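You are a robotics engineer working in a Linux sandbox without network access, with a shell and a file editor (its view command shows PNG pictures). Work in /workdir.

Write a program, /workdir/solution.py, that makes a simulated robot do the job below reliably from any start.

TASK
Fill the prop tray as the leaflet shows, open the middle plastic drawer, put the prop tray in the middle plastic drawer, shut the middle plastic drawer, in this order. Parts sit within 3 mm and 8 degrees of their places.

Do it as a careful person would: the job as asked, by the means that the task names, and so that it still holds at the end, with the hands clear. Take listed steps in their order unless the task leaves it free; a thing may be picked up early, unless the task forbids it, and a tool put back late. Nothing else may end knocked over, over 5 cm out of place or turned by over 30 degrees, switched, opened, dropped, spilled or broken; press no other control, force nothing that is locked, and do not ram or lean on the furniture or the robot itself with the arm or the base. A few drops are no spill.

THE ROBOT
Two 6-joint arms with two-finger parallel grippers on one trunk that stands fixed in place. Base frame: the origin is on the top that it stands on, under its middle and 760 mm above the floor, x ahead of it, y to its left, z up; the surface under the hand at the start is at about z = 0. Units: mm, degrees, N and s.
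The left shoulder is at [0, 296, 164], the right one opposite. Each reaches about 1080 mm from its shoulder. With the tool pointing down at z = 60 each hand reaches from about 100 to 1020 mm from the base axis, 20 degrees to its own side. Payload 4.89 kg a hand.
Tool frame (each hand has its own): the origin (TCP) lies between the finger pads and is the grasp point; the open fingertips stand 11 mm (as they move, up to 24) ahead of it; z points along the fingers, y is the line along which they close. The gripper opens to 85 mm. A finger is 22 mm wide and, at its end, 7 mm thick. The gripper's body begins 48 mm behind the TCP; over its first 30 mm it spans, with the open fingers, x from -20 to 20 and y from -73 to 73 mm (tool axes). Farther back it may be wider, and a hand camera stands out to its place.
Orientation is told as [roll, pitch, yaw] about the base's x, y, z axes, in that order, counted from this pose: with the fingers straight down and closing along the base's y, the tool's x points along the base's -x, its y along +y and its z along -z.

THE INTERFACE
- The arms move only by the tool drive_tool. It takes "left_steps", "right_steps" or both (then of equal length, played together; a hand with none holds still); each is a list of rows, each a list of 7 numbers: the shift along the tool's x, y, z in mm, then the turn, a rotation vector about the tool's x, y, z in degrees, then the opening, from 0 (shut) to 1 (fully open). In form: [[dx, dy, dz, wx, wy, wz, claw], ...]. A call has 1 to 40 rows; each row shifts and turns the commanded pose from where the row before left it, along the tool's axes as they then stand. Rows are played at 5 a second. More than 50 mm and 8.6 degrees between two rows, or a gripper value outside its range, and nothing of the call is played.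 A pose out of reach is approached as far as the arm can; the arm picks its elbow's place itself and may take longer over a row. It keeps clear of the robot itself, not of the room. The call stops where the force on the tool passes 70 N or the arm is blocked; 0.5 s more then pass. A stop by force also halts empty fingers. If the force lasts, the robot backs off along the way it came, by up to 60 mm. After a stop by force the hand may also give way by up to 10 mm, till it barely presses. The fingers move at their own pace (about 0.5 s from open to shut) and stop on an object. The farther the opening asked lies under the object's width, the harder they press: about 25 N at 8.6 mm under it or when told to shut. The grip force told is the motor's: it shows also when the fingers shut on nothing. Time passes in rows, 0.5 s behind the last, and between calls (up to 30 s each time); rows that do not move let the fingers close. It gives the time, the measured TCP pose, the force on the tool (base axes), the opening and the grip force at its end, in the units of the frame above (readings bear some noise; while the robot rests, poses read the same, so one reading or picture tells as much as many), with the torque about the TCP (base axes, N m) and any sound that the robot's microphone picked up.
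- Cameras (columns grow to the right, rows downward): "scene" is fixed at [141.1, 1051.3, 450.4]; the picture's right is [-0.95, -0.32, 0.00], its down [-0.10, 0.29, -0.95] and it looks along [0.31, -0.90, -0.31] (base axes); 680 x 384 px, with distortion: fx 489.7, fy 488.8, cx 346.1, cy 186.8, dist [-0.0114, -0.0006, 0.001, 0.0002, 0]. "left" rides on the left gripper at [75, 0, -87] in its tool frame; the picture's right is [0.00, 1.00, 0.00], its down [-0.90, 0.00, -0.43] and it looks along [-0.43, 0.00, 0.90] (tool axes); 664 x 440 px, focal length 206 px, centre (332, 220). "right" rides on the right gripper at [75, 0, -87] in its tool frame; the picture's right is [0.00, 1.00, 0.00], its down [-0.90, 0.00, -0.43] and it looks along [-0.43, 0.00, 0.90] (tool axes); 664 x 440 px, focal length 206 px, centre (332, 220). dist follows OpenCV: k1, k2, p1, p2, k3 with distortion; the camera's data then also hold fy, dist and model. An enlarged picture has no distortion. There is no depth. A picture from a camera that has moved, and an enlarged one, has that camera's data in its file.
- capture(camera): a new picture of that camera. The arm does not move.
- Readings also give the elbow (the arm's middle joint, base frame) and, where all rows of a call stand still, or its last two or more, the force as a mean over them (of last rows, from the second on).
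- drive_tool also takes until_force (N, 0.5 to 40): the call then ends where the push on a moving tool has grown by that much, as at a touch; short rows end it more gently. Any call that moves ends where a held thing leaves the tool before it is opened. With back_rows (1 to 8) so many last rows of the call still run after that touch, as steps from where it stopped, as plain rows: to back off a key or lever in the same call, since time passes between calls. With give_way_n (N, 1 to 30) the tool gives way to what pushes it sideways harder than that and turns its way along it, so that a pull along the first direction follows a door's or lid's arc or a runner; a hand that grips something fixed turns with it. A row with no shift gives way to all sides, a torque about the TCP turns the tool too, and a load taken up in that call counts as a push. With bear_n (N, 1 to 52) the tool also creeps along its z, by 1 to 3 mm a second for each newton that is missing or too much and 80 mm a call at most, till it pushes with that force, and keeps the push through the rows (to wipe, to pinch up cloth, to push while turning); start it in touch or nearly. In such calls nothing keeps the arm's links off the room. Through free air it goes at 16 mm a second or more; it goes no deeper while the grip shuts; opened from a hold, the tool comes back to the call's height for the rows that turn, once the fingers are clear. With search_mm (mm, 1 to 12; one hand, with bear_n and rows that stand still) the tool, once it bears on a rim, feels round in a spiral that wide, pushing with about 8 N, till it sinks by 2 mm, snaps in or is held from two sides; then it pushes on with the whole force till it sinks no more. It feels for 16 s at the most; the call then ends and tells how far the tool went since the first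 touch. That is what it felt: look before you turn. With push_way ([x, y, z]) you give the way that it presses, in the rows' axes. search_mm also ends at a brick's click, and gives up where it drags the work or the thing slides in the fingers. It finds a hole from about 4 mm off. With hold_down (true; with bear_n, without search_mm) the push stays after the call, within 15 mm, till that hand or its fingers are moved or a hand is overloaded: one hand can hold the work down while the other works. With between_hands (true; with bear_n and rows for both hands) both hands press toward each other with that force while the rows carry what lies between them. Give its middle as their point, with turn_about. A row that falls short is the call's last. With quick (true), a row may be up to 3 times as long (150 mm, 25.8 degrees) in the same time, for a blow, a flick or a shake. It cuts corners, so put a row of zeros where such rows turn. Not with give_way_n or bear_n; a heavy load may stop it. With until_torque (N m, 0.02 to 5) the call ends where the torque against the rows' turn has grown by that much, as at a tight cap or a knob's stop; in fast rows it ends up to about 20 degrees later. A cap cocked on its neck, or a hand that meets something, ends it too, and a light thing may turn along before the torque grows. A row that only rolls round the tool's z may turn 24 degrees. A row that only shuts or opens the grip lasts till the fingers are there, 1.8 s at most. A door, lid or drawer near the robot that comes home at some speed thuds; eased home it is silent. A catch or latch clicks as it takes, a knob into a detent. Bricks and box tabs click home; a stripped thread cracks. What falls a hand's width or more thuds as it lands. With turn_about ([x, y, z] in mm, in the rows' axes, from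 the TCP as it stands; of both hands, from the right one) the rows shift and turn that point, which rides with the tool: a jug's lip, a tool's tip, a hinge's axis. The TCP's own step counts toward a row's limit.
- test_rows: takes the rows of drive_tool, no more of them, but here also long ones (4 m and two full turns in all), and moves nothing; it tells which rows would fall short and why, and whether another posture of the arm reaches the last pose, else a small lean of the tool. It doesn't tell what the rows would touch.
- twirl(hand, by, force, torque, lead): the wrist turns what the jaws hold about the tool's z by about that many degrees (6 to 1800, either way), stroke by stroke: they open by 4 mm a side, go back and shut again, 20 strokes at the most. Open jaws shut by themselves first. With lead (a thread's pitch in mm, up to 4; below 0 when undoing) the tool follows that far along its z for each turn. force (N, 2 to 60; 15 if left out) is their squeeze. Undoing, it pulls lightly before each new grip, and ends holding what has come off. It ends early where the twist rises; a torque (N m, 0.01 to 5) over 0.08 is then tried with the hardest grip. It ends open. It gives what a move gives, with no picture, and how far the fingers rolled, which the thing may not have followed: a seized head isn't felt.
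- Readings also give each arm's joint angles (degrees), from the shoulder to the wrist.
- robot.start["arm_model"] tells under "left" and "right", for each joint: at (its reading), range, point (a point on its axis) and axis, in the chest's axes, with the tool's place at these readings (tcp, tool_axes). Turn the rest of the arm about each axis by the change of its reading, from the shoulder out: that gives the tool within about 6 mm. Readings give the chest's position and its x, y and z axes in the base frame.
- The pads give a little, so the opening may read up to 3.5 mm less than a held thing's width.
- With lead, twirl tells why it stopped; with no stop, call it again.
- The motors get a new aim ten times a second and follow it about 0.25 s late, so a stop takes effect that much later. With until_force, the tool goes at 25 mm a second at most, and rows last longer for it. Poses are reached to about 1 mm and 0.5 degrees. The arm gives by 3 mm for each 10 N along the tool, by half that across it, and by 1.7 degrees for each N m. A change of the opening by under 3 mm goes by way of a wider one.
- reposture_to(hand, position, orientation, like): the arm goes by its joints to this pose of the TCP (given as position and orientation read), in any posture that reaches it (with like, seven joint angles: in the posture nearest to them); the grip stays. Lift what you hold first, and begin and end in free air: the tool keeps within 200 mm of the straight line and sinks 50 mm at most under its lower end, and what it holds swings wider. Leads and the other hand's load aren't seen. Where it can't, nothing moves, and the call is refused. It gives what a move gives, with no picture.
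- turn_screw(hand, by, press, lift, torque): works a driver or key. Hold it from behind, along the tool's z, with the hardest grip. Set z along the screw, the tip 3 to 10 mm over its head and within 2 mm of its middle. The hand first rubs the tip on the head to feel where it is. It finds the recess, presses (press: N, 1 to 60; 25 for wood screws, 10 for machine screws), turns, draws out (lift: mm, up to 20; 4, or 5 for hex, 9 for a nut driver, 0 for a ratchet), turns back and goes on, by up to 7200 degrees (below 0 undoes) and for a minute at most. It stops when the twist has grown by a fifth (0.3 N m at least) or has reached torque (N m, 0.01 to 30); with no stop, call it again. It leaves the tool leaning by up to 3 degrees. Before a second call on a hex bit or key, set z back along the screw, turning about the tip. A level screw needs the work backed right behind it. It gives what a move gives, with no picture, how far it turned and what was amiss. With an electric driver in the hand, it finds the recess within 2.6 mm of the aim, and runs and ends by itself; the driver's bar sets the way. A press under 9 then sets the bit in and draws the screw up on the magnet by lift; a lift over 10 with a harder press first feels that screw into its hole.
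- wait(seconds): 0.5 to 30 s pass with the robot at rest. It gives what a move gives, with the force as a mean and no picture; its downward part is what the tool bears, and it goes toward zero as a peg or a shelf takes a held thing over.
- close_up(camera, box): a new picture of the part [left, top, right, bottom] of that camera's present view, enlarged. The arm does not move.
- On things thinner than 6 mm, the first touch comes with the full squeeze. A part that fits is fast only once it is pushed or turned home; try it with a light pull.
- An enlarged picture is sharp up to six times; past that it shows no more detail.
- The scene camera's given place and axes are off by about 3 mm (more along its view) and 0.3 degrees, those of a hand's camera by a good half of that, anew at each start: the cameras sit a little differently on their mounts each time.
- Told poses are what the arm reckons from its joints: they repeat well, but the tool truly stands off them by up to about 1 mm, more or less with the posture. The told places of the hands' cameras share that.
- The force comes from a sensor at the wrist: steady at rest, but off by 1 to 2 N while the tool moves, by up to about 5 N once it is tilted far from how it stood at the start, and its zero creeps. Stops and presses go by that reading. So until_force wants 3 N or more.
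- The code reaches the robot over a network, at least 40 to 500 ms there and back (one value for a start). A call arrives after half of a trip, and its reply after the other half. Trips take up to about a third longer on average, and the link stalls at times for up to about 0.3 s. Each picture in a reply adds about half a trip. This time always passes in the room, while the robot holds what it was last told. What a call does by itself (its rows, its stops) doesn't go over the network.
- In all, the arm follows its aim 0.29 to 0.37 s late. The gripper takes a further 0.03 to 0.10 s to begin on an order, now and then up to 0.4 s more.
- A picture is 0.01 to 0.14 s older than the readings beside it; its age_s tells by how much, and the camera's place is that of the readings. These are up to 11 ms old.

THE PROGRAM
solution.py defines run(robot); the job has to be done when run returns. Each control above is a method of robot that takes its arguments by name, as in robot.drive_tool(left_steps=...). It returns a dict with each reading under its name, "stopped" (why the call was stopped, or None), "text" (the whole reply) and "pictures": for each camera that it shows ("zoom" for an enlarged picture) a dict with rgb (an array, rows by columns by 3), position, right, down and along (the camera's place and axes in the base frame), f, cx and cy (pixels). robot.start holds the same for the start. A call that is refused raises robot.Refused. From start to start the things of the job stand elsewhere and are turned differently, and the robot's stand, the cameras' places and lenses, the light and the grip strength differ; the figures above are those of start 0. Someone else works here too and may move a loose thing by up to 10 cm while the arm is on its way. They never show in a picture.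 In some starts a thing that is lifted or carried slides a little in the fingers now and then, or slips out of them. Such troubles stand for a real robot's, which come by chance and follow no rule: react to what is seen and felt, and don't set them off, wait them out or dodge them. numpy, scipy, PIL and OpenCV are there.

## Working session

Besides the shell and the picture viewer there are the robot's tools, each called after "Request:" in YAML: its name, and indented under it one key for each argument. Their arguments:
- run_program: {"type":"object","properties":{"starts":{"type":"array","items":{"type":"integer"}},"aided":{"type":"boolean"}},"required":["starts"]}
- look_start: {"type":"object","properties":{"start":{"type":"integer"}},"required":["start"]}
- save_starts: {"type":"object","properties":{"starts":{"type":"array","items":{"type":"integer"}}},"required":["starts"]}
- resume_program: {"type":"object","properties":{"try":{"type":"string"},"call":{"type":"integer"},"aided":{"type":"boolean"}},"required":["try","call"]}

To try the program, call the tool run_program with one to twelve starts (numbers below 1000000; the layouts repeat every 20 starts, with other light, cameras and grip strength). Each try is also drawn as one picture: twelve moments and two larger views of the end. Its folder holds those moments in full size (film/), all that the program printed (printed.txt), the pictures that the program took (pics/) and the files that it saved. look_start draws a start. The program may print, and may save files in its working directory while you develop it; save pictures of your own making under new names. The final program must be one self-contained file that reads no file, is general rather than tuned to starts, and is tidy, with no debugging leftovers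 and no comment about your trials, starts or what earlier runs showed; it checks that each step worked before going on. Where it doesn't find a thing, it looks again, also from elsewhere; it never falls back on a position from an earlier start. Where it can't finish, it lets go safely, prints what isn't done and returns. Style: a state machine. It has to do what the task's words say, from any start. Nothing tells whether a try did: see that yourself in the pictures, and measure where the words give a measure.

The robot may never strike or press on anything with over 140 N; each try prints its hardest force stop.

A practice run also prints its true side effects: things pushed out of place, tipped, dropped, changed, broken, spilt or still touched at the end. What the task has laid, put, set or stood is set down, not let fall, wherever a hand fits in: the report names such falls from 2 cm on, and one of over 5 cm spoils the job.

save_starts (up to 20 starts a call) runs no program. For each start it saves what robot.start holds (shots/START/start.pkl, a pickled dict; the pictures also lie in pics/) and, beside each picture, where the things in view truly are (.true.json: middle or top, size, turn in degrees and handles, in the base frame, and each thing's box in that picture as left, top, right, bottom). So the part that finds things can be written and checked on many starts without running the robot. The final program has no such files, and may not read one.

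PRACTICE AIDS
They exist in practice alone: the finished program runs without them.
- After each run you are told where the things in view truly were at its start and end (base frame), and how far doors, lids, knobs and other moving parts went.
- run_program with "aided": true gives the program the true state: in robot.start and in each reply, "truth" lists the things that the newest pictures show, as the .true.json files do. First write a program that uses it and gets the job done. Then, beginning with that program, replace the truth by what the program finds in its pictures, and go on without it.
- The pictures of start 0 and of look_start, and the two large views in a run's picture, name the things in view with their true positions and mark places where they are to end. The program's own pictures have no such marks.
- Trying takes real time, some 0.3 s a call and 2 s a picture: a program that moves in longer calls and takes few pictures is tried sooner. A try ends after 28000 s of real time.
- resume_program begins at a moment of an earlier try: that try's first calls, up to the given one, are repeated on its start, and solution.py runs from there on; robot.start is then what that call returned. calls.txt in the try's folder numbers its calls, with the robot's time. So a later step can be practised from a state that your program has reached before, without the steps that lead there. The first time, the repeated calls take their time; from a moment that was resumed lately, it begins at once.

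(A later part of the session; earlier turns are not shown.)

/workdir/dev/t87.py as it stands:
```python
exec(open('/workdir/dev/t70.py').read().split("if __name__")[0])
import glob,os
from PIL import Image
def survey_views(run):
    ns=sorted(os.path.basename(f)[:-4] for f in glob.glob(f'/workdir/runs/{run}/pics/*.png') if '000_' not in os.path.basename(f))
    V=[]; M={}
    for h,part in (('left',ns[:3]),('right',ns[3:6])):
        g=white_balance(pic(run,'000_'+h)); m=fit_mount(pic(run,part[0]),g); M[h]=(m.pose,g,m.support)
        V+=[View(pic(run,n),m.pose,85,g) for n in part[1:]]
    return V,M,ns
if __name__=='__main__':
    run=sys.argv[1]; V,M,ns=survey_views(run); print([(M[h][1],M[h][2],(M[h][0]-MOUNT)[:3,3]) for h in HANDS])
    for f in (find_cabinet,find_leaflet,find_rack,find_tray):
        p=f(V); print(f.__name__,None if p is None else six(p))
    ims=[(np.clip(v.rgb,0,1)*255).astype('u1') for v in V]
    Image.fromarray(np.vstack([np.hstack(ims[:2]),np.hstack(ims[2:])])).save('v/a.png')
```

```bash
cd /workdir && sed -n 1230,1680p solution.py
```

```text
    half, tip = gap / 2, tip_reach(gap)
    side = np.vstack([box((-12, 0, 12), (half + 3, half + 9), (tip,)),
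                      box((-11, 11), (half + 15,), (tip - 9, tip - 26)),
                      box((-14, 0, 14), (half + 22, half + 34), (tip - 41,)),
                      box((-12, 12), (half + 40,), (tip - 54,))])
    return np.vstack([side, side * (1, -1, 1)])


class Job:
    """The state machine.  Each state is a method that returns the next state, or raises Trouble."""

    def __init__(self, robot):
        self.rig, self.scene = Rig(robot), Scene()
        self.hand = "right"  # the hand at work
        self.place = None    # the place that is being filled
        self.grasp = None    # how its part is held
        self.lost = {}       # place: the spot near which its part was last seen or felt
        self.stray = None    # the form and pose of such a part, once it is found
        self.missed = []     # tool poses at which taking or laying down a part has failed
        self.nudges = dict.fromkeys(LEAFLET, 0)
        self.visits = dict.fromkeys(State, 0)  # since the last progress
        self.failed = None                     # the state that has failed last
        self.stowed = self.shut = False

    def run(self, state=State.SURVEY):
        steps = {State.SURVEY: self.survey, State.INSPECT: self.inspect, State.PICK: self.pick,
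                 State.PLACE: self.put_in_place, State.ADJUST: self.adjust, State.ROLL_BACK: self.roll_back,
                 State.OPEN: self.open_drawer, State.STOW: self.stow, State.SHUT: self.shut_drawer,
                 State.RECOVER: self.recover, State.SEARCH: self.search, State.DRAW_OUT: self.draw_out,
                 State.SLIDE_CLEAR: self.slide_clear, State.HAND_OVER: self.hand_over,
                 State.UNLOAD: self.unload, State.MOVE_TRAY: self.move_tray, State.SET_ASIDE: self.set_aside,
                 State.WITHDRAW: self.withdraw}
        progress = 0
        while state is not State.END:
            if len(self.scene.filled) + self.stowed > progress:
                progress, self.visits = len(self.scene.filled) + self.stowed, dict.fromkeys(State, 0)
            patience = PATIENCE * (1 + min(self.visits[State.STOW], 3))
            if sum(self.visits.values()) > patience + 10 * (self.grasp is not None or state is State.RECOVER):
                state = State.WITHDRAW
            self.visits[state] += 1
            try:
                state = steps[state]()
            except Exception as trouble:  # also a refused call: whatever it is, the hands must get clear
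                print(f"{state.name}: {str(trouble).split(';')[0]}")
                self.failed, state = state, State.END if state is State.WITHDRAW else State.RECOVER
        self.report()

    def report(self):
        filled = self.scene.filled
        undone = [f"the {place.kind.name} is not in its place" for place in LEAFLET
                  if place not in filled or amiss(filled[place], 3, 8)]
        if not self.stowed:
            undone.append("the tray is not in the drawer")
        if self.scene.drawer_out and not self.shut:
            undone.append("the drawer is not shut")
        print("Not done: " + "; ".join(undone) if undone else "The job is done.")

    # ---- moving about

    def room(self, hand, gap=None, load=NO_LOAD, without=(), other_at=None):
        rig, other = self.rig, OTHER[hand]
        pose = rig.pose(other) if other_at is None else other_at
        posture = rig.arms[other].posture(pose)
        other_arm = np.vstack([moved(pose, hand_balls(rig.gap(other))), posture[0] if posture else NO_LOAD])
        solids = [solid for name, solid in self.scene.furniture().items() if name not in without]
        return Room(rig.arms[hand], other_arm, solids, rig.gap(hand) if gap is None else gap, load)

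    def free_room(self, hand, gap, **options):
        """The room that a hand has once the other one rests."""
        return self.room(hand, gap, other_at=REST[OTHER[hand]], **options)

    def can_bring(self, hand, goal, gap=FULL_GAP):
        return self.free_room(hand, gap).route(self.rig.pose(hand), goal) is not None

    def handier(self, thing, tool):
        """Of a tool's pose on a thing and its half turn, the one that the hand at work takes more easily."""
        above, now = shift(z=62) @ thing, self.rig.pose(self.hand)
        return min((tool, tool @ turn(z=180)),
                   key=lambda tool: (not self.can_bring(self.hand, above @ tool, 40), askew(above @ tool, now)))

    def travel(self, hand, goal, load=NO_LOAD):
        floor = 340.0 if self.scene.cabinet is None or self.scene.leaflet is None else CLUTTER_TOP
        path = self.room(hand, load=load).route(self.rig.aim[hand], goal, floor)
        if path is None:
            raise Trouble(f"no way for the {hand} hand")
        self.expect_free(self.rig.follow(hand, path))

    def park(self, hand):
        if apart(self.rig.pose(hand), REST[hand]) > 10:
            self.travel(hand, REST[hand])

    def bring(self, hand, goal, gap=FULL_GAP):
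        """Take an empty hand to a pose, with the other one out of its way."""
        self.park(OTHER[hand])
        self.hand = hand
        if self.rig.opening[hand] != gap:
            self.rig.grip(hand, gap)
        self.travel(hand, goal)

    def turn_wrist(self, hand, flipped):
        """Flip the wrist or flip it back, high over the table and with the tool pointing across the arm."""
        side = SIDE[hand]
        ends = {False: flat(520, 100 * side, 0, 420) @ turn(x=-40 * side) @ DOWN,
                True: flat(580, 60 * side, -55 * side, 480) @ sloped(10)}
        if self.rig.arms[hand].flipped != flipped:
            self.bring(hand, ends[not flipped])
            self.rig.reposture(hand, ends[flipped], flipped)
        if self.rig.arms[hand].flipped != flipped:
            raise Trouble("the wrist has not turned over")

    def bring_camera(self, poses):
        """Bring either hand to the first of these poses that there is room for."""
        for pose, hand in itertools.product(poses, (self.hand, OTHER[self.hand])):
            if self.free_room(hand, FULL_GAP).allows([pose]) and self.can_bring(hand, pose):
                return self.bring(hand, pose)
        raise Trouble("no camera can be brought to look")

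    def hover(self, points, twists):
        """Bring a camera over the first point that there is room for, with the TCP at that height."""
        self.bring_camera([shift(*point) @ turn(z=twist) @ shift(MOUNT[0, 3]) @ DOWN
                           for point in points for twist in twists])

    @staticmethod
    def expect_free(stopped):
        if stopped:
            raise Trouble(stopped)

    def expect_held(self):
        if not self.rig.holds(self.hand):
            raise Trouble(f"the {self.grasp.kind.name} has slipped out")

    def feel_to(self, goal, step=5.0, force=5.0):
        """Move in a straight line where nothing should be in the way."""
        self.expect_free(self.rig.move(self.hand, goal, step, until_force=force))

    def come_down(self, pose, heights):
        """Go down to a pose in stages: each makes up for what the arm lagged behind in the one before."""
        for height in heights:
            self.feel_to(shift(z=height) @ pose)

    def touch_down(self, pose, force=4.0):
        """Lower the fingertips until they press on something.  Returns how far over the pose they meet it."""
        self.rig.move(self.hand, shift(z=2) @ pose, 5, until_force=6)
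        self.rig.rest(self.hand, 8, bear_n=force)
        return (self.rig.pose(self.hand) - pose)[2, 3]

    def set_down(self, pose, wider=3.3):
        """Lower what is held the last bit, until it rests; ease the grip, let go and draw back."""
        rig, hand = self.rig, self.hand
        if rig.move(hand, shift(z=0.3) @ pose, 1.2, until_force=3):
            rig.move(hand, shift(z=0.8) @ rig.aim[hand])
        if rig.opening[hand] < rig.gap(hand) - 8:
            rig.grip(hand, rig.gap(hand) - 3.5)
        self.let_go(wider)

    def let_go(self, wider):
        rig, hand = self.rig, self.hand
        rig.grip(hand, max(rig.gap(hand) + wider, 12))
        self.grasp = None
        self.expect_free(rig.move(hand, rig.aim[hand] @ shift(z=-50), 7))

    def drag(self, start, end):
        """Slide a flat thing along under the shut fingertips, where they cannot get round it."""
        rig, hand = self.rig, self.hand
        self.bring(hand, start @ shift(z=-60), 0)
        if self.touch_down(start) > 4:
            raise Trouble("something is in the way of the fingertips")
        rig.move(hand, at_height(end, rig.aim[hand][2, 3]), 1 + apart(start, end) / 25, bear_n=5)
        self.expect_free(rig.move(hand, shift(z=6) @ rig.aim[hand], 2))
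        self.expect_free(rig.move(hand, rig.aim[hand] @ shift(z=-55)))

    # ---- looking round

    def survey(self):
        """Look over the whole table; where that has not helped, also from elsewhere."""
        scene, rounds, views = self.scene, self.visits[State.SURVEY], []
        for hand in sorted(HANDS, key=lambda hand: abs(self.rig.pose(hand)[1, 3])):
            self.park(hand)
        for hand, (x, y, twist) in itertools.product(HANDS, LOOKOUTS[0] + LOOKOUTS[1 + rounds % 2] * (rounds > 1)):
            self.bring(hand, flat(x, SIDE[hand] * y, SIDE[hand] * twist, 400) @ DOWN)
            views.append(self.rig.look(hand))
        scene.views = views
        if scene.cabinet is None or scene.leaflet is None:
            scene.cabinet, scene.leaflet = find_cabinet(views), find_leaflet(views)
            if scene.cabinet is None or scene.leaflet is None:
                raise Trouble("the cabinet or the leaflet is not to be seen")
            scene.cabinet = find_cabinet([*views, self.look_down_front()])
        rack = by_any_camera(find_rack, views)
        tray = by_any_camera(find_tray, views, scene.tray if scene.filled else None)
        if rack is None or tray is None or scene.cabinet is None:
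            raise Trouble("the rack, the tray or the cabinet is not to be seen")
        scene.rack, scene.tray = rack, tray
        wanted = {place.kind for place in LEAFLET if place not in scene.filled}
        screens = [*scene.screens(), apply(tray, box((-106, 106), (-88, 88), (0, 45)))]
        scene.stock = {kind: find_toys(views, kind, screens) for kind in wanted if kind not in DIVIDERS}
        if wanted.intersection(DIVIDERS):
            self.hover([rack[:3, 3] + 300 * UP], (0, 45, -45))
            found = find_dividers(self.rig.look(self.hand, apply(rack, box((-75, 75), (-70, 70), (0, 35)))), rack)
            scene.stock.update({kind: [pose for other, pose in found if other is kind] for kind in DIVIDERS})
        return State.INSPECT

    def look_down_front(self):
        self.hover(apply(self.scene.cabinet, [(HANDLE[:, 0].min(), 0, 375)]),
                   yaw_of(self.scene.cabinet) + np.array([0, 30, -30, 60, -60, 180]))
        return self.rig.look(self.hand)

    def locate_cabinet(self):
        """Look down the cabinet's front, and follow it if it has been moved."""
        scene, view, fits = self.scene, self.look_down_front(), []
        drawer = box((-scene.drawer_out, 20), (-122, 122), (184,))
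        for offset in sorted(box(range(-90, 91, 45), range(-90, 91, 45), (0, 12, -12)), key=length):
            start = scene.cabinet @ flat(*offset)
            fits.append(fit_outline([view], CABINET_BODY, "white", start, reach=25,
                                    hidden=[apply(start, drawer)] if scene.drawer_out > 15 else []))
            if fits[-1].support * fits[-1].seen > 0.36:
                break
        fit = max(fits, key=lambda fit: fit.support * fit.seen)
        if fit.support < 0.45:
            raise Trouble("the cabinet is not made out")
        scene.cabinet = fit.pose

    def over_tray(self, twist):
        """The tool's pose from which its camera sees the whole rim."""
        return shift(*self.scene.tray[:3, 3]) @ turn(z=twist) @ shift(45, 0, 160) @ DOWN

    def tall_toys(self, tray):
        return [apply(tray @ place.pose, 1.1 * place.kind.points)
                for place in (*self.scene.filled, self.place) if place.kind.size[2] > 35]

    def locate_tray(self, hidden=()):
        """Look at the tray from over it, and follow it if it has been moved."""
        scene = self.scene
        for _ in range(3):
            view = self.rig.look(self.hand, apply(scene.tray, box((-115, 115), (-97, 97), (0, 30))))
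            fit = fit_tray([view], scene.tray, [*hidden, *self.tall_toys(scene.tray), apply(scene.cabinet, TOP_HANDLE)])
            if fit.support > 0.55:
                scene.tray = fit.pose
                return view
            found = None if self.stowed else find_tray([self.rig.look(self.hand)], scene.tray)
            if found is None:
                break
            scene.tray = found
            self.travel(self.hand, self.over_tray(lean_and_twist(self.rig.pose(self.hand))[1]))
        raise Trouble("the tray is not where it was")

    def go_over_tray(self):
        twist = yaw_of(self.scene.cabinet) if self.stowed else lean_and_twist(self.rig.pose(self.hand))[1]
        for hand, extra in itertools.product((self.hand, OTHER[self.hand]), (0, 180, 90, -90)):
            if self.can_bring(hand, self.over_tray(twist + extra)):
                return self.bring(hand, self.over_tray(twist + extra))
        raise Trouble("no camera can be brought over the tray")

    def inspect(self):
        """See how the parts lie in the tray."""
        scene = self.scene
        if not scene.filled and not self.lost:
            return self.go_on()
        self.go_over_tray()
        view = self.locate_tray()
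        hidden = [apply(scene.tray, TAB_BODY), apply(scene.cabinet, TOP_HANDLE)]
        for place in sorted(scene.filled, key=LEAFLET.index, reverse=True):
            target = scene.tray @ place.pose
            if place.kind in DIVIDERS:
                fit = fit_divider([view], place.kind, target, slack=(0.5, 3, 0, 0, 0, 2))
            else:
                fit = fit_part([view], place.kind, target, reach=12, hidden=hidden)
            miss = inverse(target) @ fit.pose
            astray = (length(miss[:2, 3]) > 2 if place.kind in DIVIDERS else
                      place.kind is LEMON and not self.stowed and is_cocked(view, place.kind, fit, hidden))
            if fit.support > 0.45 and not astray:
                scene.filled[place] = miss
            else:
                del scene.filled[place]
                self.lost[place] = target[:3, 3]
        return self.go_on()

    def next_task(self):
        """The state that is due and its place: what lies amiss in the tray comes first, then the leaflet's order."""
        scene = self.scene
        unfilled = [] if self.stowed else scene.unfilled()
        for place, spot in self.lost.items():
            if place in unfilled and lies_over(scene.tray, spot, 106, 88):
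                return State.SEARCH, place
        for place, miss in scene.filled.items():
            allowed = 2.6 if self.nudges[place] > 2 else 2.3 if scene.drawer_out else 1.8
            if amiss(miss, allowed, 2.5 * allowed) and self.nudges[place] < 8 and place.kind not in DIVIDERS:
                in_reach = not self.stowed or place.y == 0  # in the drawer, open fingers fit the middle row alone
                if place.kind in (EGGPLANT, CARROT, LEMON) and abs(miss[1, 3]) > (7 if in_reach else 1.5):
                    return State.ROLL_BACK, place
                if in_reach:
                    return State.ADJUST, place
        for place in unfilled[:1]:
            if place.kind in DIVIDERS and (toy := scene.in_the_way(place.kind, scene.tray @ place.pose)):
                return State.UNLOAD, toy
            return State.SEARCH if place in self.lost else State.PICK, place
        return State.SHUT if self.stowed else State.STOW if scene.drawer_out > TRAVEL - 10 else State.OPEN, LEAFLET[-1]

    def go_on(self):
        state, self.place = self.next_task()
        return state

    def is_due(self):
        return self.next_task() == (State.PICK, self.place)

    # ---- filling the tray

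    def placings(self, room, tool):
        """The poses in the tray's frame in which a part that is held so can be put in its place."""
        poses = [self.place.pose @ turn(z=extra) for extra in range(0, 360, max(self.place.kind.period, 30))]
        ends = [(pose, self.scene.tray @ pose @ tool) for pose in poses if abs((pose @ tool)[0, 0]) > 0.95]
        return [pose for pose, end in ends if room.allows([end, backed_off(end)], 0)]

    def elbow_room(self, tray):
        """The least room that the better hand has at any empty place, if the tray stands so."""
        places = [(place.kind, tray @ place.pose) for place in self.scene.unfilled()]
        return min(max(self.free_room(hand, kind.width + 6).clearance(pose @ tool_on(kind, spin))
                       for hand in HANDS for spin in (0, 180)) for kind, pose in places)

    def way_to_tray(self, grasp, start):
        """The shortest route over the tray with a part, and its pose in the tray; None if there is none."""
        room = self.free_room(grasp.hand, grasp.width, load=grasp.load)
        for extra in (0, 30, -30):
            ways = [(room.route(start, self.over_tray(lean_and_twist(self.scene.tray @ pose @ grasp.tool)[1] + extra)),
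                     pose) for pose in self.placings(room, grasp.tool)]
            if any(route for route, _ in ways):
                return min((way for way in ways if way[0]), key=lambda way: len(way[0]))
        return None

    def grasps(self, kind, thing):
        """Ways to take a thing, each with its cost."""
        room_for = functools.cache(self.free_room)
        fittings = [solid for solid in self.scene.fittings() if solid.distances(thing[None, :3, 3])[0] > 0]
        taken = apply(thing, 1.1 * kind.body)
        for (pitch, roll, spin, slide, higher), play in itertools.product(holds_on(kind), (20, 10, 6)):
            tool, width = tool_on(kind, spin, slide, pitch, roll, higher), width_across(kind, spin)
            pose, gap = thing @ tool, width + play
            hands = [hand for hand in HANDS if room_for(hand, gap).allows([pose], 5, 0)
                     and room_for(hand, FULL_GAP).allows([backed_off(pose), backed_off(pose, 140)], 5)]
            fingers = np.vstack([hand_balls(gap), hand_balls(width)])
            if not hands or (aside := leeway(fittings, fingers, [pose, pose @ shift(z=-10)])) < 1.5:
                continue
            again = sum(apart(pose, old) < 6 and askew(pose, old) < 12 for old in self.missed)
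            crowding = self.scene.crowding(apply(pose, finger_skin(gap)), taken)
            cost = ((18 + play) * crowding + 150 * again + 20 - play + 15 * max(0, 3 - aside)
                    + abs(pitch) + 2 * abs(roll) + abs(slide) + 5 * higher)
            for hand in hands:
                room = room_for(hand, gap)
                direct = (kind is self.place.kind and pitch == roll == slide == 0
                          and bool(self.placings(room_for(hand, width + 6), tool)))
                yield (cost + 100 * (not direct) + 2 * max(0, 25 - room.clearance(pose)) + 8 * (hand != self.hand)
                       + abs(length(pose[:2, 3] - room.arm.base[:2]) - 480) / 20,
                       Grasp(hand, kind, thing, tool, width, gap, direct))

    def choose_grasp(self, parts):
        """The best way to take any of these parts (form and pose, the most plainly seen first), or None."""
        options = []
        for rank, (kind, thing) in enumerate(parts):
            spare = any(apart(thing, pose) < 30 for pose in self.scene.spares)
            for cost, grasp in self.grasps(kind, thing):
                if grasp.tool[2, 2] > -0.99 and any(option[0] < 100 for option in options):
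                    break
                options.append((cost + 15 * rank ** 3 + 1000 * spare, grasp))
        for cost, grasp in sorted(options, key=lambda option: option[0])[:40]:
            pose = grasp.thing @ grasp.tool
            if self.can_bring(grasp.hand, backed_off(pose)) and (
                    not grasp.direct or self.way_to_tray(grasp, backed_off(pose, 110))):
                return grasp
        return None

    def sight(self, kind, thing):
        """Where the thing under the hand is now, or None."""
        view, screens = self.rig.look(self.hand, bounds(kind, thing, 20)), self.scene.screens()
        near = [] if self.stray or kind in STRIPS else [
            pose for pose in find_toys([view], kind, screens) if apart(pose, thing) < 60]
        if kind in DIVIDERS:
            fit = fit_divider([view], kind, thing, reach=6)
        else:
            fit = fit_part([view], kind, near[0] if near else thing, hidden=screens[:2])
        return nearest_turn(kind, fit.pose, thing) if near or fit.support > 0.65 else None

    def pick(self):
        rig, scene = self.rig, self.scene
        if self.stray and scene.under_cabinet(apply(self.stray[1], self.stray[0].points)):
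            return State.DRAW_OUT
        if self.elbow_room(scene.tray) < CRAMPED:
            return State.MOVE_TRAY
        stock = scene.stock.setdefault(self.place.kind, [])
        grasp = self.choose_grasp([self.stray] if self.stray else [(self.place.kind, pose) for pose in stock])
        if grasp is None:
            if self.stray:
                return State.SLIDE_CLEAR
            haunts = [*stock, scene.cabinet, scene.tray, scene.rack]
            self.lost[self.place] = haunts[self.visits[State.SEARCH] % len(haunts)][:3, 3]
            raise Trouble(f"no {self.place.kind.name} is in sight and in reach")
        hand, kind = grasp.hand, grasp.kind
        stock[:] = [pose for pose in stock if apart(pose, grasp.thing) > 10]
        if kind not in STRIPS:
            scene.spares += stock
        self.bring(hand, backed_off(grasp.thing @ grasp.tool))
        thing = self.sight(kind, grasp.thing)
        if thing is not None and max(apart(thing, grasp.thing), askew(thing, grasp.thing)) > 8:
            self.stray = kind, thing
            return State.PICK
        self.missed.append(grasp.thing @ grasp.tool)
        self.lost[self.place], self.stray = grasp.thing[:3, 3], None
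        if thing is None:
            raise Trouble(f"the {kind.name} is not where it was")
        pose = thing @ grasp.tool
        rig.opening[hand] = grasp.gap
        self.expect_free(rig.move(hand, backed_off(pose, 90), 3))
        if kind.size[2] < 5:
            felt = self.touch_down(pose)
            if felt > 5:
                raise Trouble("something is in the way of the fingertips")
            thing = shift(z=felt + 0.3 + tip_reach(grasp.width) - tip_reach(grasp.gap)) @ thing
            rig.move(hand, thing @ grasp.tool)
        else:
            self.feel_to(pose)
        rig.grip(hand, 0)
        if not max(grasp.width - 6, 1.5) < rig.gap(hand) < grasp.width + (2.2 if min(kind.size) < 20 else 5):
            raise Trouble(f"the fingers did not close on the {kind.name}")
        self.grasp = replace(grasp, thing=thing, tool=inverse(thing) @ rig.pose(hand))
        self.missed.pop()
        del self.lost[self.place]
        self.expect_free(rig.move(hand, shift(z=12) @ pose, 6))
        self.expect_free(rig.move(hand, backed_off(shift(z=12) @ pose, 110)))
        self.expect_held()
        if grasp.direct and self.is_due():
            return State.PLACE
        return State.HAND_OVER if kind.size[2] < 5 else State.SET_ASIDE

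    def tool_in_part(self):
        """Look how the part sits in the fingers now.  Returns the tool's pose in its frame."""
        rig, kind, tool = self.rig, self.grasp.kind, self.grasp.tool
        view = rig.look(self.hand, bounds(kind, rig.pose(self.hand) @ inverse(tool), 12))
        thing = view.tool @ inverse(tool)
        if kind in DIVIDERS:
            fit = max((fit_outline([view], kind.hulls, "redness", thing @ shift(x), (10, 0.3, 0, 0, 0, 0.3), 5,
                                   within=0.6) for x in (0, 9, -9, 18, -18)), key=lambda fit: min(fit.support, 0.93))
        else:
            fit = fit_part([view], kind, thing, (4, 1, 1, 0, 1, 4))
            if fit.support > 0.6 and abs((fit.pose - thing)[2, 3]) > 4.5:
                return inverse(fit.pose) @ view.tool
            fit = fit_part([view], kind, thing, (4, 1, 0, 0, 0, 4))
        slide = inverse(thing) @ fit.pose if fit.support > 0.5 else np.eye(4)
        along = tool[:3, 0] @ slide[:3, 3]
        if kind not in DIVIDERS and abs(along) < 2:  # hardly more than the picture is sure of
            along *= 0.4
        return inverse(shift(*along * tool[:3, 0]) @ turn(z=yaw_of(slide))) @ tool

    def put_in_place(self):
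```

```bash
cd /workdir && sed -n 1680,2143p solution.py
```

```text
    def put_in_place(self):
        grasp, kind, rig, hand, scene = self.grasp, self.grasp.kind, self.rig, self.hand, self.scene
        way = self.way_to_tray(grasp, rig.aim[hand])
        if way is None:
            raise Trouble(f"no way to the tray with the {kind.name}")
        route, place = way
        self.expect_free(rig.follow(hand, route))
        self.locate_tray([bounds(kind, rig.pose(hand) @ inverse(grasp.tool), 3)])
        self.expect_free(rig.move(hand, shift(z=62) @ scene.tray @ place @ grasp.tool))
        self.expect_held()
        tool = self.tool_in_part()
        if kind in DIVIDERS:
            self.slot_in(scene.tray @ place, tool)
        else:
            pose = scene.tray @ shift(y=self.place.offset) @ place @ shift(-kind.settle) @ tool
            pose = self.clear_of_dividers(pose, rig.gap(hand) + 3.3)
            self.come_down(pose, (26, 9))
            self.set_down(pose)
        scene.filled[self.place] = np.eye(4)
        return State.INSPECT

    def clear_of_dividers(self, pose, gap):
        """The pose, raised until the sloping backs of fingers that are so far apart keep off the dividers."""
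        lowest = self.scene.tray[2, 3] + 24.8 - 1.27 * max(0, (CELL_WIDTH - gap) / 2 - 8.2)
        return shift(z=max(0, lowest + tip_reach(self.place.kind.width) - pose[2, 3])) @ pose

    def slot_in(self, target, tool):
        """Dip one end of a divider into its slot, slide it against the wall, level it and push it home."""
        rig, hand = self.rig, self.hand
        way = np.sign(tool[0, 0])
        corner = shift(way * self.grasp.kind.size[0] / 2, 0, -10)
        dip = way * np.degrees(7 / self.grasp.kind.size[0])

        def pose(back, height, lean, aside=0.0):
            return target @ corner @ shift(-way * back, aside, height) @ turn(y=lean) @ inverse(corner) @ tool

        self.come_down(pose(2, 0, dip), (45, 33))
        for aside in (0, 1.3, -1.3):
            self.feel_to(pose(2, 24, dip, aside), force=10)
            if not rig.move(hand, pose(2, 15, dip, aside), 2, until_force=4):
                break
        else:
            raise Trouble("the divider does not find its slot")
        self.expect_free(rig.move(hand, pose(0.7, 14.7, dip, aside), 1))
        self.expect_free(rig.move(hand, pose(-0.5, 14.4, dip, aside), 1))
        self.feel_to(pose(-0.8, 8, dip, aside), 1.5, 5)
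        rig.move(hand, pose(-0.3, -2, 0, aside), 1.2, until_force=6)
        depth = (rig.pose(hand) - pose(0, 0, 0))[2, 3]
        if depth > 8:
            raise Trouble("the divider does not go into its slots")
        self.let_go(10)
        if abs(depth) > 1.2:  # it may have slid in the fingers
            top = target @ tips_on(self.place.kind, tool)
            rig.grip(hand, 0)
            depth = self.touch_down(top, 8)
            self.expect_free(rig.move(hand, shift(z=50) @ top))
            if depth > 1.5:
                self.lost[self.place] = target[:3, 3]
                raise Trouble("the divider does not go home")

    def lift_in_cell(self, pose):
        """Grip a toy over the dividers and lift it a little.  Returns the pose in which it was gripped."""
        pose = self.clear_of_dividers(pose, CELL_WIDTH)
        self.bring(self.hand, shift(z=62) @ pose, self.place.kind.width + 6)
        self.come_down(pose, (26, 0))
        self.rig.grip(self.hand, self.place.kind.width - 5)
        self.expect_free(self.rig.move(self.hand, shift(z=4) @ pose, 2))
        return pose

    def adjust(self):
        """Take hold of a toy that lies off its place, and shift it there."""
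        self.nudges[self.place] += 1
        target, miss = self.scene.tray @ self.place.pose, self.scene.filled[self.place]
        tool = self.handier(target, tool_on(self.place.kind, 0))
        if self.place.kind is BAR:
            self.drag(target @ miss @ tips_on(BAR, tool), target @ tips_on(BAR, tool))
        else:
            start = self.lift_in_cell(target @ miss @ tool)
            end = at_height(target @ shift(y=self.place.offset) @ tool, start[2, 3])
            self.come_down(end, (4,))
            self.set_down(end)
        return State.INSPECT

    def roll_back(self):
        """With the fingertips on its top, roll a round toy back to its place."""
        kind, target = self.place.kind, self.scene.tray @ self.place.pose
        self.nudges[self.place] += 1
        start = self.handier(target, self.scene.filled[self.place] @ tips_on(kind, tool_on(kind, 90)))
        self.drag(target @ start, target @ shift(y=-2 * start[1, 3]) @ start)
        return State.INSPECT

    # ---- the drawer

    def drawer_tool(self, point, reach, gap, twists):
        """A hand that can go with this point of the drawer all the way, and its pose with the drawer shut."""
        options = []
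        for hand in HANDS:
            room = self.free_room(hand, gap, without=("handle", "drawer"))
            for slope, skew, twist in itertools.product((20, 30, 40, 50), range(-40, 41, 10), twists):
                tool = point @ turn(y=slope) @ turn(z=skew) @ turn(y=-90) @ DOWN @ turn(z=twist) @ shift(z=-reach)
                least = min(room.clearance(self.scene.cabinet @ shift(-out) @ tool @ shift(z=-back))
                            for out, back in ((5, 0), (0, 40), (70, 0), (140, 0), (TRAVEL, 0), (TRAVEL, 40)))
                if least > 4:
                    options.append((2 * slope + abs(skew) - min(least, 20), hand, tool))
        if not options:
            raise Trouble("the drawer is out of reach")
        return min(options, key=lambda option: option[0])[1:]

    def open_drawer(self):
        rig = self.rig
        self.locate_cabinet()
        hand, tool = self.drawer_tool(PULL_POINT, 17, 38, (90, -90))
        start = self.scene.cabinet @ shift(-self.scene.drawer_out) @ tool
        self.bring(hand, start @ shift(z=-40), 38)
        self.feel_to(start)
        rig.grip(hand, 0)
        stopped = "the fingers did not close on the drawer's handle alone"
        if 3 < rig.gap(hand) < 15:
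            stopped = rig.glide(hand, [self.scene.cabinet @ shift(-TRAVEL, 0, -0.5) @ tool], 5, until_force=15)
            self.scene.drawer_out = self.scene.pulled_out(rig.pose(hand) @ inverse(tool))
        rig.grip(hand, 38)
        self.expect_free(rig.move(hand, rig.aim[hand] @ shift(z=-40)) or stopped)
        return State.STOW

    def locate_drawer(self):
        """Look into the open drawer.  Returns where it stands."""
        drawer = self.scene.cabinet @ shift(-self.scene.drawer_out)
        self.hover(apply(drawer, [(35, 0, 330)]), yaw_of(drawer) + np.array([0, 30, -30]))
        fit = fit_outline([self.rig.look(self.hand)], (DRAWER_RIM, HANDLE), "pale", drawer, reach=20,
                          hidden=[apply(self.scene.cabinet, box((-25, 330), (-135, 135), (0, 287)))])
        seen = fit.support > 0.5
        self.scene.drawer_out = self.scene.pulled_out(fit.pose) if seen else self.handle_out()
        if self.scene.drawer_out < TRAVEL - 10 or not seen:
            raise Trouble("the drawer is not open")
        return fit.pose

    def handle_out(self):
        """How far the middle handle stands out from the others, seen from straight over them."""
        self.locate_cabinet()
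        cabinet, expected = self.scene.cabinet, self.scene.drawer_out
        view = self.rig.look(self.hand, apply(cabinet, box((-expected - 50, 20), (-60, 60), (176,))))
        outs = np.arange(-10, expected + 40, 0.25)
        lines = apply(cabinet, box(HANDLE[:, 0].min() - outs, (-4, 0, 4), (176,))).reshape(len(outs), 3, 3)
        plastic = np.median(view.sample(view.paint("pale"), view.project(lines)), axis=1) > 0.5
        return max(0.0, outs[plastic.argmin()])

    def stow(self):
        """Carry the tray into the drawer, if possible with the toys that roll at the front, within reach."""
        rig, scene, drawer = self.rig, self.scene, self.locate_drawer()
        body = balls(box(np.linspace(-92, 92, 7), np.linspace(-74, 74, 6), (-8, 15, 40)), 15)  # with room to sag
        for spin, hand in itertools.product((90, -90), (self.hand, OTHER[self.hand])):
            tool = tool_on_tab(spin)
            end = drawer @ TRAY_STOWED @ turn(z=-spin)
            above = shift(*-28 * drawer[:2, 0], 105) @ end
            lookout = self.over_tray(lean_and_twist(scene.tray @ tool)[1])
            room = self.free_room(hand, 6, load=moved(inverse(tool), body))
            route = room.route(shift(z=20) @ scene.tray @ tool, above @ tool)
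            if (route and self.can_bring(hand, lookout)
                    and self.free_room(hand, 22, without=("drawer",)).allows([scene.tray @ tool, end @ tool], 3)):
                break
        else:
            raise Trouble("no hand can take the tray to the drawer")
        if self.grip_tray(hand, tool):
            self.carry_tray([shift(z=20) @ rig.aim[hand], *route], end)
        return State.INSPECT

    def grip_tray(self, hand, tool):
        """Look at the tray and take it by its tab, unless it has been moved.  Returns whether it is held."""
        rig, scene, planned = self.rig, self.scene, self.scene.tray
        self.bring(hand, self.over_tray(lean_and_twist(planned @ tool)[1]))
        self.locate_tray()
        if amiss(inverse(planned) @ scene.tray, 4, 2):
            return False
        rig.opening[hand], pose = 20, scene.tray @ tool
        self.expect_free(rig.move(hand, shift(z=40) @ pose, 12))
        self.come_down(pose, (15, 0))
        rig.grip(hand, 0)
        if not 3 < rig.gap(hand) < 10:
            raise Trouble("the fingers did not close on the tray's tab")
        return True

    def carry_tray(self, route, end):
        """Take the tray along a route and set it down at the end pose, or back where it stood if it meets something."""
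        rig, scene, hand = self.rig, self.scene, self.hand
        tool = inverse(scene.tray) @ rig.pose(hand)
        stopped = rig.glide(hand, route, 5)
        if not stopped:
            view, carried = rig.look(hand), rig.pose(hand) @ inverse(tool)
            fit = max((fit_tray([view], start, self.tall_toys(start), (0.5, 3, 8, 3, 0, 0.5))
                       for start in (carried @ shift(z=-sag) for sag in (0, 8, 16, 24))), key=lambda fit: fit.support)
            if fit.support > 0.7:
                slid = inverse(fit.pose) @ rig.pose(hand)
                route, tool = [pose @ inverse(tool) @ slid for pose in route], slid
            route.append(shift(z=72) @ end @ tool)
            stopped = rig.glide(hand, [route[-1], shift(z=18) @ end @ tool], 5, until_force=5)
        if stopped and rig.holds(hand):
            rig.glide(hand, route[np.argmin([apart(pose, rig.pose(hand)) for pose in route])::-1], 5)
        elif length((rig.pose(hand) - end @ tool)[:2, 3]) < 35:
            scene.tray, self.stowed = end, True
        if rig.holds(hand):
            rig.move(hand, shift(z=-5) @ scene.tray @ tool, 1, until_force=4)
        self.let_go(12)
        self.expect_free(stopped)

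    def shut_drawer(self):
        """Push the drawer home with shut fingers, so slowly that nothing in it rolls."""
        rig = self.rig
        hand, tool = self.drawer_tool(PUSH_POINT, tip_reach(0), 0, (0, 90, -90, 180))
        self.bring(hand, self.scene.cabinet @ shift(-self.scene.drawer_out) @ tool @ shift(z=-40), 0)
        tries = min(self.visits[State.SHUT], 3)
        for out, step in ((max(self.scene.drawer_out - 8, 14), 2), (14, 4), (-0.5 - 1.5 * tries, 1)):
            stopped = rig.glide(hand, [self.scene.cabinet @ shift(-out) @ tool], step, until_force=8)
            if stopped:
                break
        self.scene.drawer_out = self.scene.pulled_out(rig.pose(hand) @ inverse(tool))
        self.expect_free(rig.move(hand, rig.pose(hand) @ shift(z=-50)))
        self.scene.drawer_out = self.handle_out()
        if self.scene.drawer_out > 0.3 + tries:
            raise Trouble("the drawer is not shut")
        self.shut = True
        return State.WITHDRAW

    # ---- when things go wrong, and the end

    def recover(self):
        """Get the hand clear, and choose where to take up the job again."""
        rig, hand = self.rig, self.hand
        if self.grasp is not None:
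            if rig.holds(hand):
                self.expect_free(rig.move(hand, backed_off(rig.pose(hand), 110), 6))
                return State.SET_ASIDE
            self.lost[self.place], self.grasp = rig.pose(hand)[:3, 3], None
        self.stray = None
        rig.grip(hand, max(rig.gap(hand) + 4, 8))
        back = rig.pose(hand) @ shift(z=-40 * (rig.pose(hand)[2, 3] < 250))
        rig.glide(hand, [back, at_height(back, max(back[2, 3], 100))], until_force=15)
        self.turn_wrist(hand, False)
        if self.stowed:
            return State.SHUT if self.visits[State.SHUT] or self.visits[State.RECOVER] > 2 else State.INSPECT
        return State.INSPECT if self.lost and self.failed not in (State.SURVEY, State.INSPECT) else State.SURVEY

    def search(self):
        """Look from three sides for a part that has fallen or lies amiss; by the cabinet, look under it."""
        scene, kind, views = self.scene, self.place.kind, []
        spot = shift(*self.lost.pop(self.place)[:2])
        twist = lean_and_twist(self.rig.pose(self.hand))[1]
        for side in (-1, 0, 1):
            if scene.under_cabinet(apply(spot, upright((0, 40)))):
                self.bring_camera([spot @ turn(z=yaw_of(scene.cabinet) + side * skew) @ sloped(slope) @ shift(z=-220)
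                                   for slope in (35, 45) for skew in (30, 15, 0)])
            else:
                bearing = spot @ turn(z=40 * self.visits[State.SEARCH] + 120 * side)
                self.hover(apply(bearing, box((70,), (0,), (200, 290, 380))),
                           twist + np.array([0, 60, -60, 120, -120, 180]))
            views.append(self.rig.look(self.hand, apply(spot, upright((0, 170)))))
        rack = fit_outline(views, RACK_BODY, "wood", scene.rack, reach=12)
        if rack.support > 0.5 and rack.seen > 0.3:
            scene.move_rack(rack.pose)
        parts = [*scene.settled_parts(), *((kind, apply(pose, kind.body)) for pose in scene.spares)]
        screens = [*scene.screens(), *(hull for other, hull in parts if other.paint == kind.paint)]
        self.stray = find_stray(views, kind, spot[:3, 3], scene.tray, screens,
                                [apply(scene.tray, TAB_BODY), *(hull for _, hull in parts)])
        for view in scene.views:
            view.open &= ~view.cover([upright((0, 150))], spot)
        scene.views = scene.views[:8] + scene.views[8:][-9:] + views
        if (self.stray and self.visits[State.SEARCH] % 8 == 0 and kind not in DIVIDERS and scene.stock.get(kind)
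                and not lies_over(scene.tray, self.stray[1][:3, 3], 106, 88)):
            self.stray = None  # it cannot be got at, so a spare one has to do
        if self.stray is None:
            return State.SURVEY
        target = scene.tray @ self.place.pose
        miss = inverse(target) @ nearest_turn(*self.stray, target)
        if (self.stray[0] is not kind or abs(miss[2, 3]) > 3 or miss[2, 2] < 0.99
                or amiss(miss, *((2, 2) if kind in DIVIDERS else (15, 25)))):
            return State.PICK
        scene.filled[self.place], self.stray = miss, None
        return self.go_on()

    def draw_out(self):
        """Pinch the end of a part under the cabinet and draw it forward.  Flatter fingers get deeper under it."""
        rig, (kind, thing), cabinet = self.rig, self.stray, self.scene.cabinet
        self.lost[self.place] = thing[:3, 3]
        x, y, _ = np.array(kind.size) / 2
        edge, corners = (apply(inverse(cabinet) @ thing, frame((-x, x), (-y, y), 0, count)) for count in (60, 2))
        end = np.sort(corners[:, 0])[1]
        slope, depth, pull = (22.5, min(end + 10, 33), 40) if end > 10 else (43, min(end + 14, 15), 70)
        if end > depth:
            raise Trouble(f"the {kind.name} lies too far under the cabinet")
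        sides = edge[edge[:, 0] < depth + 3, 1]
        gap, tips = min(np.ptp(sides) + 7, FULL_GAP), cabinet @ shift(depth, sides.min() + np.ptp(sides) / 2, 10)
        pose, steep = (tips @ sloped(angle) @ shift(z=-tip_reach(gap)) for angle in (slope, 43))
        out = shift(*-pull * cabinet[:3, 0])
        above = shift(z=70) @ out @ pose @ shift(z=-40)
        hand = max(HANDS, key=lambda hand: self.free_room(hand, gap).clearance(out @ steep))
        self.turn_wrist(hand, slope < 40)
        self.bring(hand, above, gap)
        self.come_down(out @ pose, (10, 5))
        rig.move(hand, shift(z=-4) @ out @ pose, 0.3, until_force=4)
        pose = at_height(pose, rig.pose(hand)[2, 3] + slope / 25)
        rig.move(hand, shift(z=2) @ out @ pose)
        self.feel_to(shift(*UP - 8 * cabinet[:3, 0]) @ pose, 2, 10)
        rig.move(hand, pose, 0.6, until_force=8)
        if apart(pose, rig.pose(hand)) > max(2, depth - end - 4):
            raise Trouble(f"the fingers do not get round the {kind.name}")
        rig.grip(hand, kind.width - 4)
        rig.move(hand, shift(z=2) @ out @ pose, 2, until_force=15)
        self.lost[self.place] = (thing + rig.pose(hand) - pose)[:3, 3]
        rig.grip(hand, gap)
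        self.feel_to(above, force=10)
        self.turn_wrist(hand, False)
        return State.SEARCH

    def slide_clear(self):
        """Slide a flat part to where the fingers can get round it."""
        (kind, thing), scene = self.stray, self.scene
        self.lost[self.place], self.stray = thing[:3, 3], None
        fittings, (x, y, _) = scene.fittings(), np.array(kind.size) / 2
        edge = balls(frame((-x, x), (-y, y), 0, 13), 0)
        tries = self.visits[State.SLIDE_CLEAR]  # each try presses elsewhere, and every fourth makes room instead
        presses = itertools.product((0, 0.6, -0.6), np.roll((0, 0.4, -0.4, 0.8, -0.8), 1 - tries), (0, 180, 90, 270))
        tools = [tips_on(kind, flat(along * x, across * y, spin) @ DOWN) for across, along, spin in presses]
        distances = (5, 10, 20, 35, 55, 80, 110) if tries % 4 else ()
        for far, bearing in itertools.product(distances, yaw_of(thing) + np.arange(0, 360, 30)):
            way = [thing, *straight(thing, shift(*apply(turn(z=bearing), (far, 0, 0))) @ thing, 5)]
            if (leeway(fittings, edge, way) < min(leeway(fittings, edge, way[:1]), 1) - 1
                    or scene.crowding(apply(way[-1], edge[:, :3]), bounds(kind, thing, 4)) > 2
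                    or not any(cost < 190 for cost, _ in self.grasps(kind, way[-1]))):
                continue
            for tool, hand in itertools.product(tools, (self.hand, OTHER[self.hand])):
                poses = [pose @ tool for pose in way]
                if (leeway(fittings, hand_balls(0), poses) > 1.5 and self.free_room(hand, 0).allows(poses)
                        and self.can_bring(hand, poses[0] @ shift(z=-60), 0)):
                    self.hand = hand
                    self.drag(poses[0], poses[-1])
                    return State.INSPECT
        return self.make_room(kind, thing)

    def make_room(self, kind, thing):
        """Choose what has to give way to a part that can neither be gripped nor slid."""
        scene = self.scene
        if lies_over(scene.tray, thing[:3, 3], 106, 88):
            place = scene.in_the_way(kind, thing) or scene.in_the_way(kind, thing, DIVIDERS, 45)
            if place is not None:
                toy = scene.in_the_way(place.kind, scene.tray @ place.pose) if place.kind in DIVIDERS else None
                self.place = toy or place
                return State.UNLOAD
        elif lies_over(scene.tray, thing[:3, 3], 135, 117):
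            return State.MOVE_TRAY
        raise Trouble(f"the {kind.name} cannot be got at")

    def unload(self):
        """Take a part out of the tray again that leaves the fingers no room."""
        kind, thing = self.place.kind, self.scene.tray @ self.place.pose @ self.scene.filled[self.place]
        if kind in DIVIDERS:
            del self.scene.filled[self.place]
            self.stray = kind, thing
            return State.PICK
        pose = self.lift_in_cell(thing @ self.handier(thing, tool_on(kind, 0)))
        del self.scene.filled[self.place]
        self.grasp = Grasp(self.hand, kind, thing, inverse(thing) @ pose, kind.width, kind.width + 6)
        self.rig.grip(self.hand, 0)
        self.expect_free(self.rig.move(self.hand, backed_off(pose, 110), 8))
        self.expect_held()
        return State.SET_ASIDE

    def move_tray(self):
        """Slide the tray a little way off what leaves the hand no room, or off a part that is wedged against it."""
        rig, scene = self.rig, self.scene
        if self.stray:
            self.lost[self.place], self.stray = self.stray[1][:3, 3], None
        edge, tab = apply(scene.tray, frame((-106, 106), (-88, 88), 5, 20)), apply(scene.tray, TAB_BODY)
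        ways = [shift(*apply(turn(z=bearing), (far, 0, 0))) for far in (12, 30) for bearing in range(0, 360, 20)]
        ways = [way for way in ways if scene.crowding(apply(way, edge), tab) < 3]
        if not ways:
            raise Trouble("the tray has no room to give way")
        if self.elbow_room(scene.tray) < CRAMPED:
            way = max(ways, key=lambda way: min(self.elbow_room(way @ scene.tray), 3 * CRAMPED))
        else:
            way = max(ways, key=lambda way: length((way @ scene.tray)[:2, 3] - self.lost[self.place][:2]))
        if self.grip_tray(self.hand, self.handier(scene.tray, tool_on_tab(90))):
            rig.glide(self.hand, [way @ rig.aim[self.hand]], 3, until_force=8)
            scene.tray = way @ scene.tray
            self.let_go(12)
        return State.INSPECT

    def meetings(self):
        """Poses in which one hand shows a toppled divider to the other, with the grasp in which that one takes it."""
        grasp, kind, taker = self.grasp, self.place.kind, OTHER[self.hand]
        for x, y, yaw, flip, spin in itertools.product((400, 330, 470), (0, -80, 80), (0, 25, -25), (0, 180), (0, 180)):
            shown = flat(x, y, yaw + 90 - 90 * SIDE[self.hand], 150) @ turn(x=-45)
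            pose, thing = shown @ turn(z=flip) @ grasp.tool, shown @ turn(x=90)
            held_at = (inverse(thing) @ pose)[0, 3]
            yield pose, Grasp(taker, kind, thing, tool_on(kind, spin, held_at - np.copysign(48, held_at)), 3, 24)

    def hand_over(self):
        """Pass a divider that is held by its edges to the other hand, which takes it by its faces."""
        rig, giver, load = self.rig, self.hand, self.grasp.load
        for pose, grasp in self.meetings():
            end, room = grasp.thing @ grasp.tool, self.room(grasp.hand, grasp.gap, other_at=pose)
            if (self.free_room(grasp.hand, grasp.gap).allows([end])
                    and self.room(giver, load=load).allows([pose, pose @ shift(z=-90)])
                    and self.room(giver, load=load).route(rig.aim[giver], pose)
                    and room.route(rig.aim[grasp.hand], end @ shift(z=-80))):
                break
        else:
            raise Trouble("the hands cannot meet")
        self.travel(giver, pose, load)
        rig.grip(grasp.hand, grasp.gap)
        self.travel(grasp.hand, end @ shift(z=-80))
        stopped = rig.move(grasp.hand, end, 5, until_force=5)
        if not stopped:
            rig.grip(grasp.hand, 0)
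        if rig.holds(grasp.hand) and rig.gap(grasp.hand) < 6:
            self.hand, self.grasp = grasp.hand, grasp
        idle = OTHER[self.hand]
        rig.grip(idle, 32)
        self.expect_free(rig.move(idle, rig.aim[idle] @ shift(z=-90), 10))
        self.park(idle)
        if self.hand == giver:
            raise Trouble("the other hand did not get the divider")
        return State.SET_ASIDE

    def set_aside(self):
        """Lay a part that is held awkwardly on a free spot, from where it can be taken properly."""
        grasp, kind = self.grasp, self.grasp.kind
        if kind is UPTURNED:  # it is round: its frame is chosen with x toward the hand
            spin = turn(z=np.degrees(np.arctan2(-grasp.tool[1, 2], -grasp.tool[0, 2])))
            grasp = replace(grasp, thing=grasp.thing @ spin, tool=inverse(spin) @ grasp.tool)
        room = self.free_room(self.hand, grasp.width + 10, load=grasp.load)
        plain = [(self.free_room(hand, kind.width + 6), tool_on(kind, spin)) for hand in HANDS for spin in (0, 180)]
        proper = [hold for hold in plain if self.placings(*hold)] or plain
        spots = self.scene.free_spots(max(kind.size[0] / 2 + 15, 60), self.rig.pose(self.hand)[:3, 3],
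                                      [*self.lost.values(), *(pose[:3, 3] for pose in self.missed)])
        tips = [RIGHTING[kind], np.eye(4)] if kind in RIGHTING else [np.eye(4)]
        for tip, spot, extra in itertools.product(tips, spots, (0, 45, -45, 90, -90)):
            thing = flat(*spot[:2], yaw_of(grasp.thing) + extra, kind.size[2] / 2)
            pose = thing @ tip @ grasp.tool
            if (room.allows([pose, shift(z=75) @ pose], 25)
                    and any(other.allows([thing @ tool, shift(z=110) @ thing @ tool], 25) for other, tool in proper)
                    and room.route(self.rig.aim[self.hand], shift(z=75) @ pose)):
                self.travel(self.hand, shift(z=75) @ pose, grasp.load)
                self.missed.append(pose)
                self.come_down(pose, (30,))
                self.missed.pop()
                self.set_down(shift(z=-4) @ pose if kind in STRIPS else pose, 12)
                if kind is self.place.kind and self.is_due():
                    self.stray = kind, thing
                    return State.PICK
                self.lost[self.place] = spot
                return State.INSPECT
        raise Trouble(f"no free spot for the {kind.name}")

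    def withdraw(self):
        """Put down what may still be held, and take the hands away."""
        if self.rig.holds(self.hand):
            self.rig.move(self.hand, at_height(self.rig.aim[self.hand], 20), 4, until_force=4)
            self.let_go(8)
        for hand in (self.hand, OTHER[self.hand]):
            self.park(hand)
        return State.END


def run(robot):
    Job(robot).run()
```

```bash
cd /workdir && cat chk.py && cat dev/t96.py | head -60
```

```text
# chk.py "trayx trayy yaw; L x y yaw; L ..; S ..; C ..; E ..; P ..; M(lemon) ..; B ..; O(pod) .."
import sys,numpy as np
P={'L':[(-41,28.8),(-41,-28.8)],'S':[(64,-28.8)],'E':[(-41,0)],'P':[(-41,57.6)],'C':[(-41,-57.6)],'B':[(64,0)],'O':[(64,57.6)],'M':[(64,-57.6)]}
PER={'L':180,'S':180,'B':180,'M':180,'O':1}
for line in sys.argv[1:]:
    it=[s.split() for s in line.split(';')]; name=it[0][0]; x,y,a=map(float,it[0][1:]); r=np.radians(a); R=np.array([[np.cos(r),np.sin(r)],[-np.sin(r),np.cos(r)]]); o=[]
    for k,px,py,pa in it[1:]:
        p=R@(float(px)-x,float(py)-y); per=PER.get(k,360)
        o.append((k,min(np.hypot(*(p-q)) for q in P[k]),(float(pa)-a+per/2)%per-per/2))
    print(name,len(o),'max %.1f mm %.0f deg |'%(max(v[1] for v in o),max(abs(v[2]) for v in o)),*['%s%.1f'%v[:2] for v in o])
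# offsets as seen in the last close-up of the stowed tray, for unaided runs
exec(open('/workdir/dev/t87.py').read().split("if __name__==")[0])
from multiprocessing import Pool
cv2.setNumThreads(1)
def one(run):
  try:
    V,M,ns=survey_views(run)
    def aim(n):
        j=json.load(open(f'runs/{run}/pics/{n}.json')); return j['position'][2]
    n=[n for n in ns if n.endswith('zoom') and abs(aim(n)-369)<6][-1]; k=ns.index(n)
    full=[m for m in ns[k:] if not m.endswith('zoom')][0]; h=full.split('_')[1]
    cab=find_cabinet([*V,View(pic(run,full),M[h][0],85,M[h][1])]); R=[]
    for h in HANDS:
        v=View(pic(run,n),M[h][0],85,M[h][1]); t=cab@shift(-204)@TRAY_STOWED@turn(z=-90)
        hid=lambda t:[*(apply(t@pl.pose,1.1*pl.kind.points) for pl in LEAFLET if pl.kind.size[2]>35),apply(cab,TOP_HANDLE)]
        f=fit_tray([v],t,hid(t)); f=fit_tray([v],f.pose,hid(f.pose))
        P=[fit_part([v],pl.kind,f.pose@pl.pose,reach=12,hidden=[apply(f.pose,TAB_BODY),apply(cab,TOP_HANDLE)]) for pl in LEAFLET[3:]]
        R.append((f.support+np.mean([p.support for p in P])+0.02*(h=='right'),h,f.support,np.array([six(inverse(f.pose@pl.pose)@p.pose)[:2] for pl,p in zip(LEAFLET[3:],P)])))
    return (run,*max(R,key=lambda r:r[0])[1:])
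  except Exception as e: return None
runs=[d[5:] for p in sys.argv[1:] for d in sorted(glob.glob(f'runs/{p}_start*'))]
A=[r for r in Pool(2).map(one,runs) if r]; np.set_printoptions(precision=1,floatmode='fixed',sign=' ')
print('egg pep car bar pod lem')
for r in A:
    if np.hypot(*r[3].T).max()>1.8: print(r[0],r[1][0],round(r[2],2),r[3].ravel())
X=np.array([r[3].ravel() for r in A]); print(len(X),'mean',X.mean(0)); print('   std',X.std(0))
```

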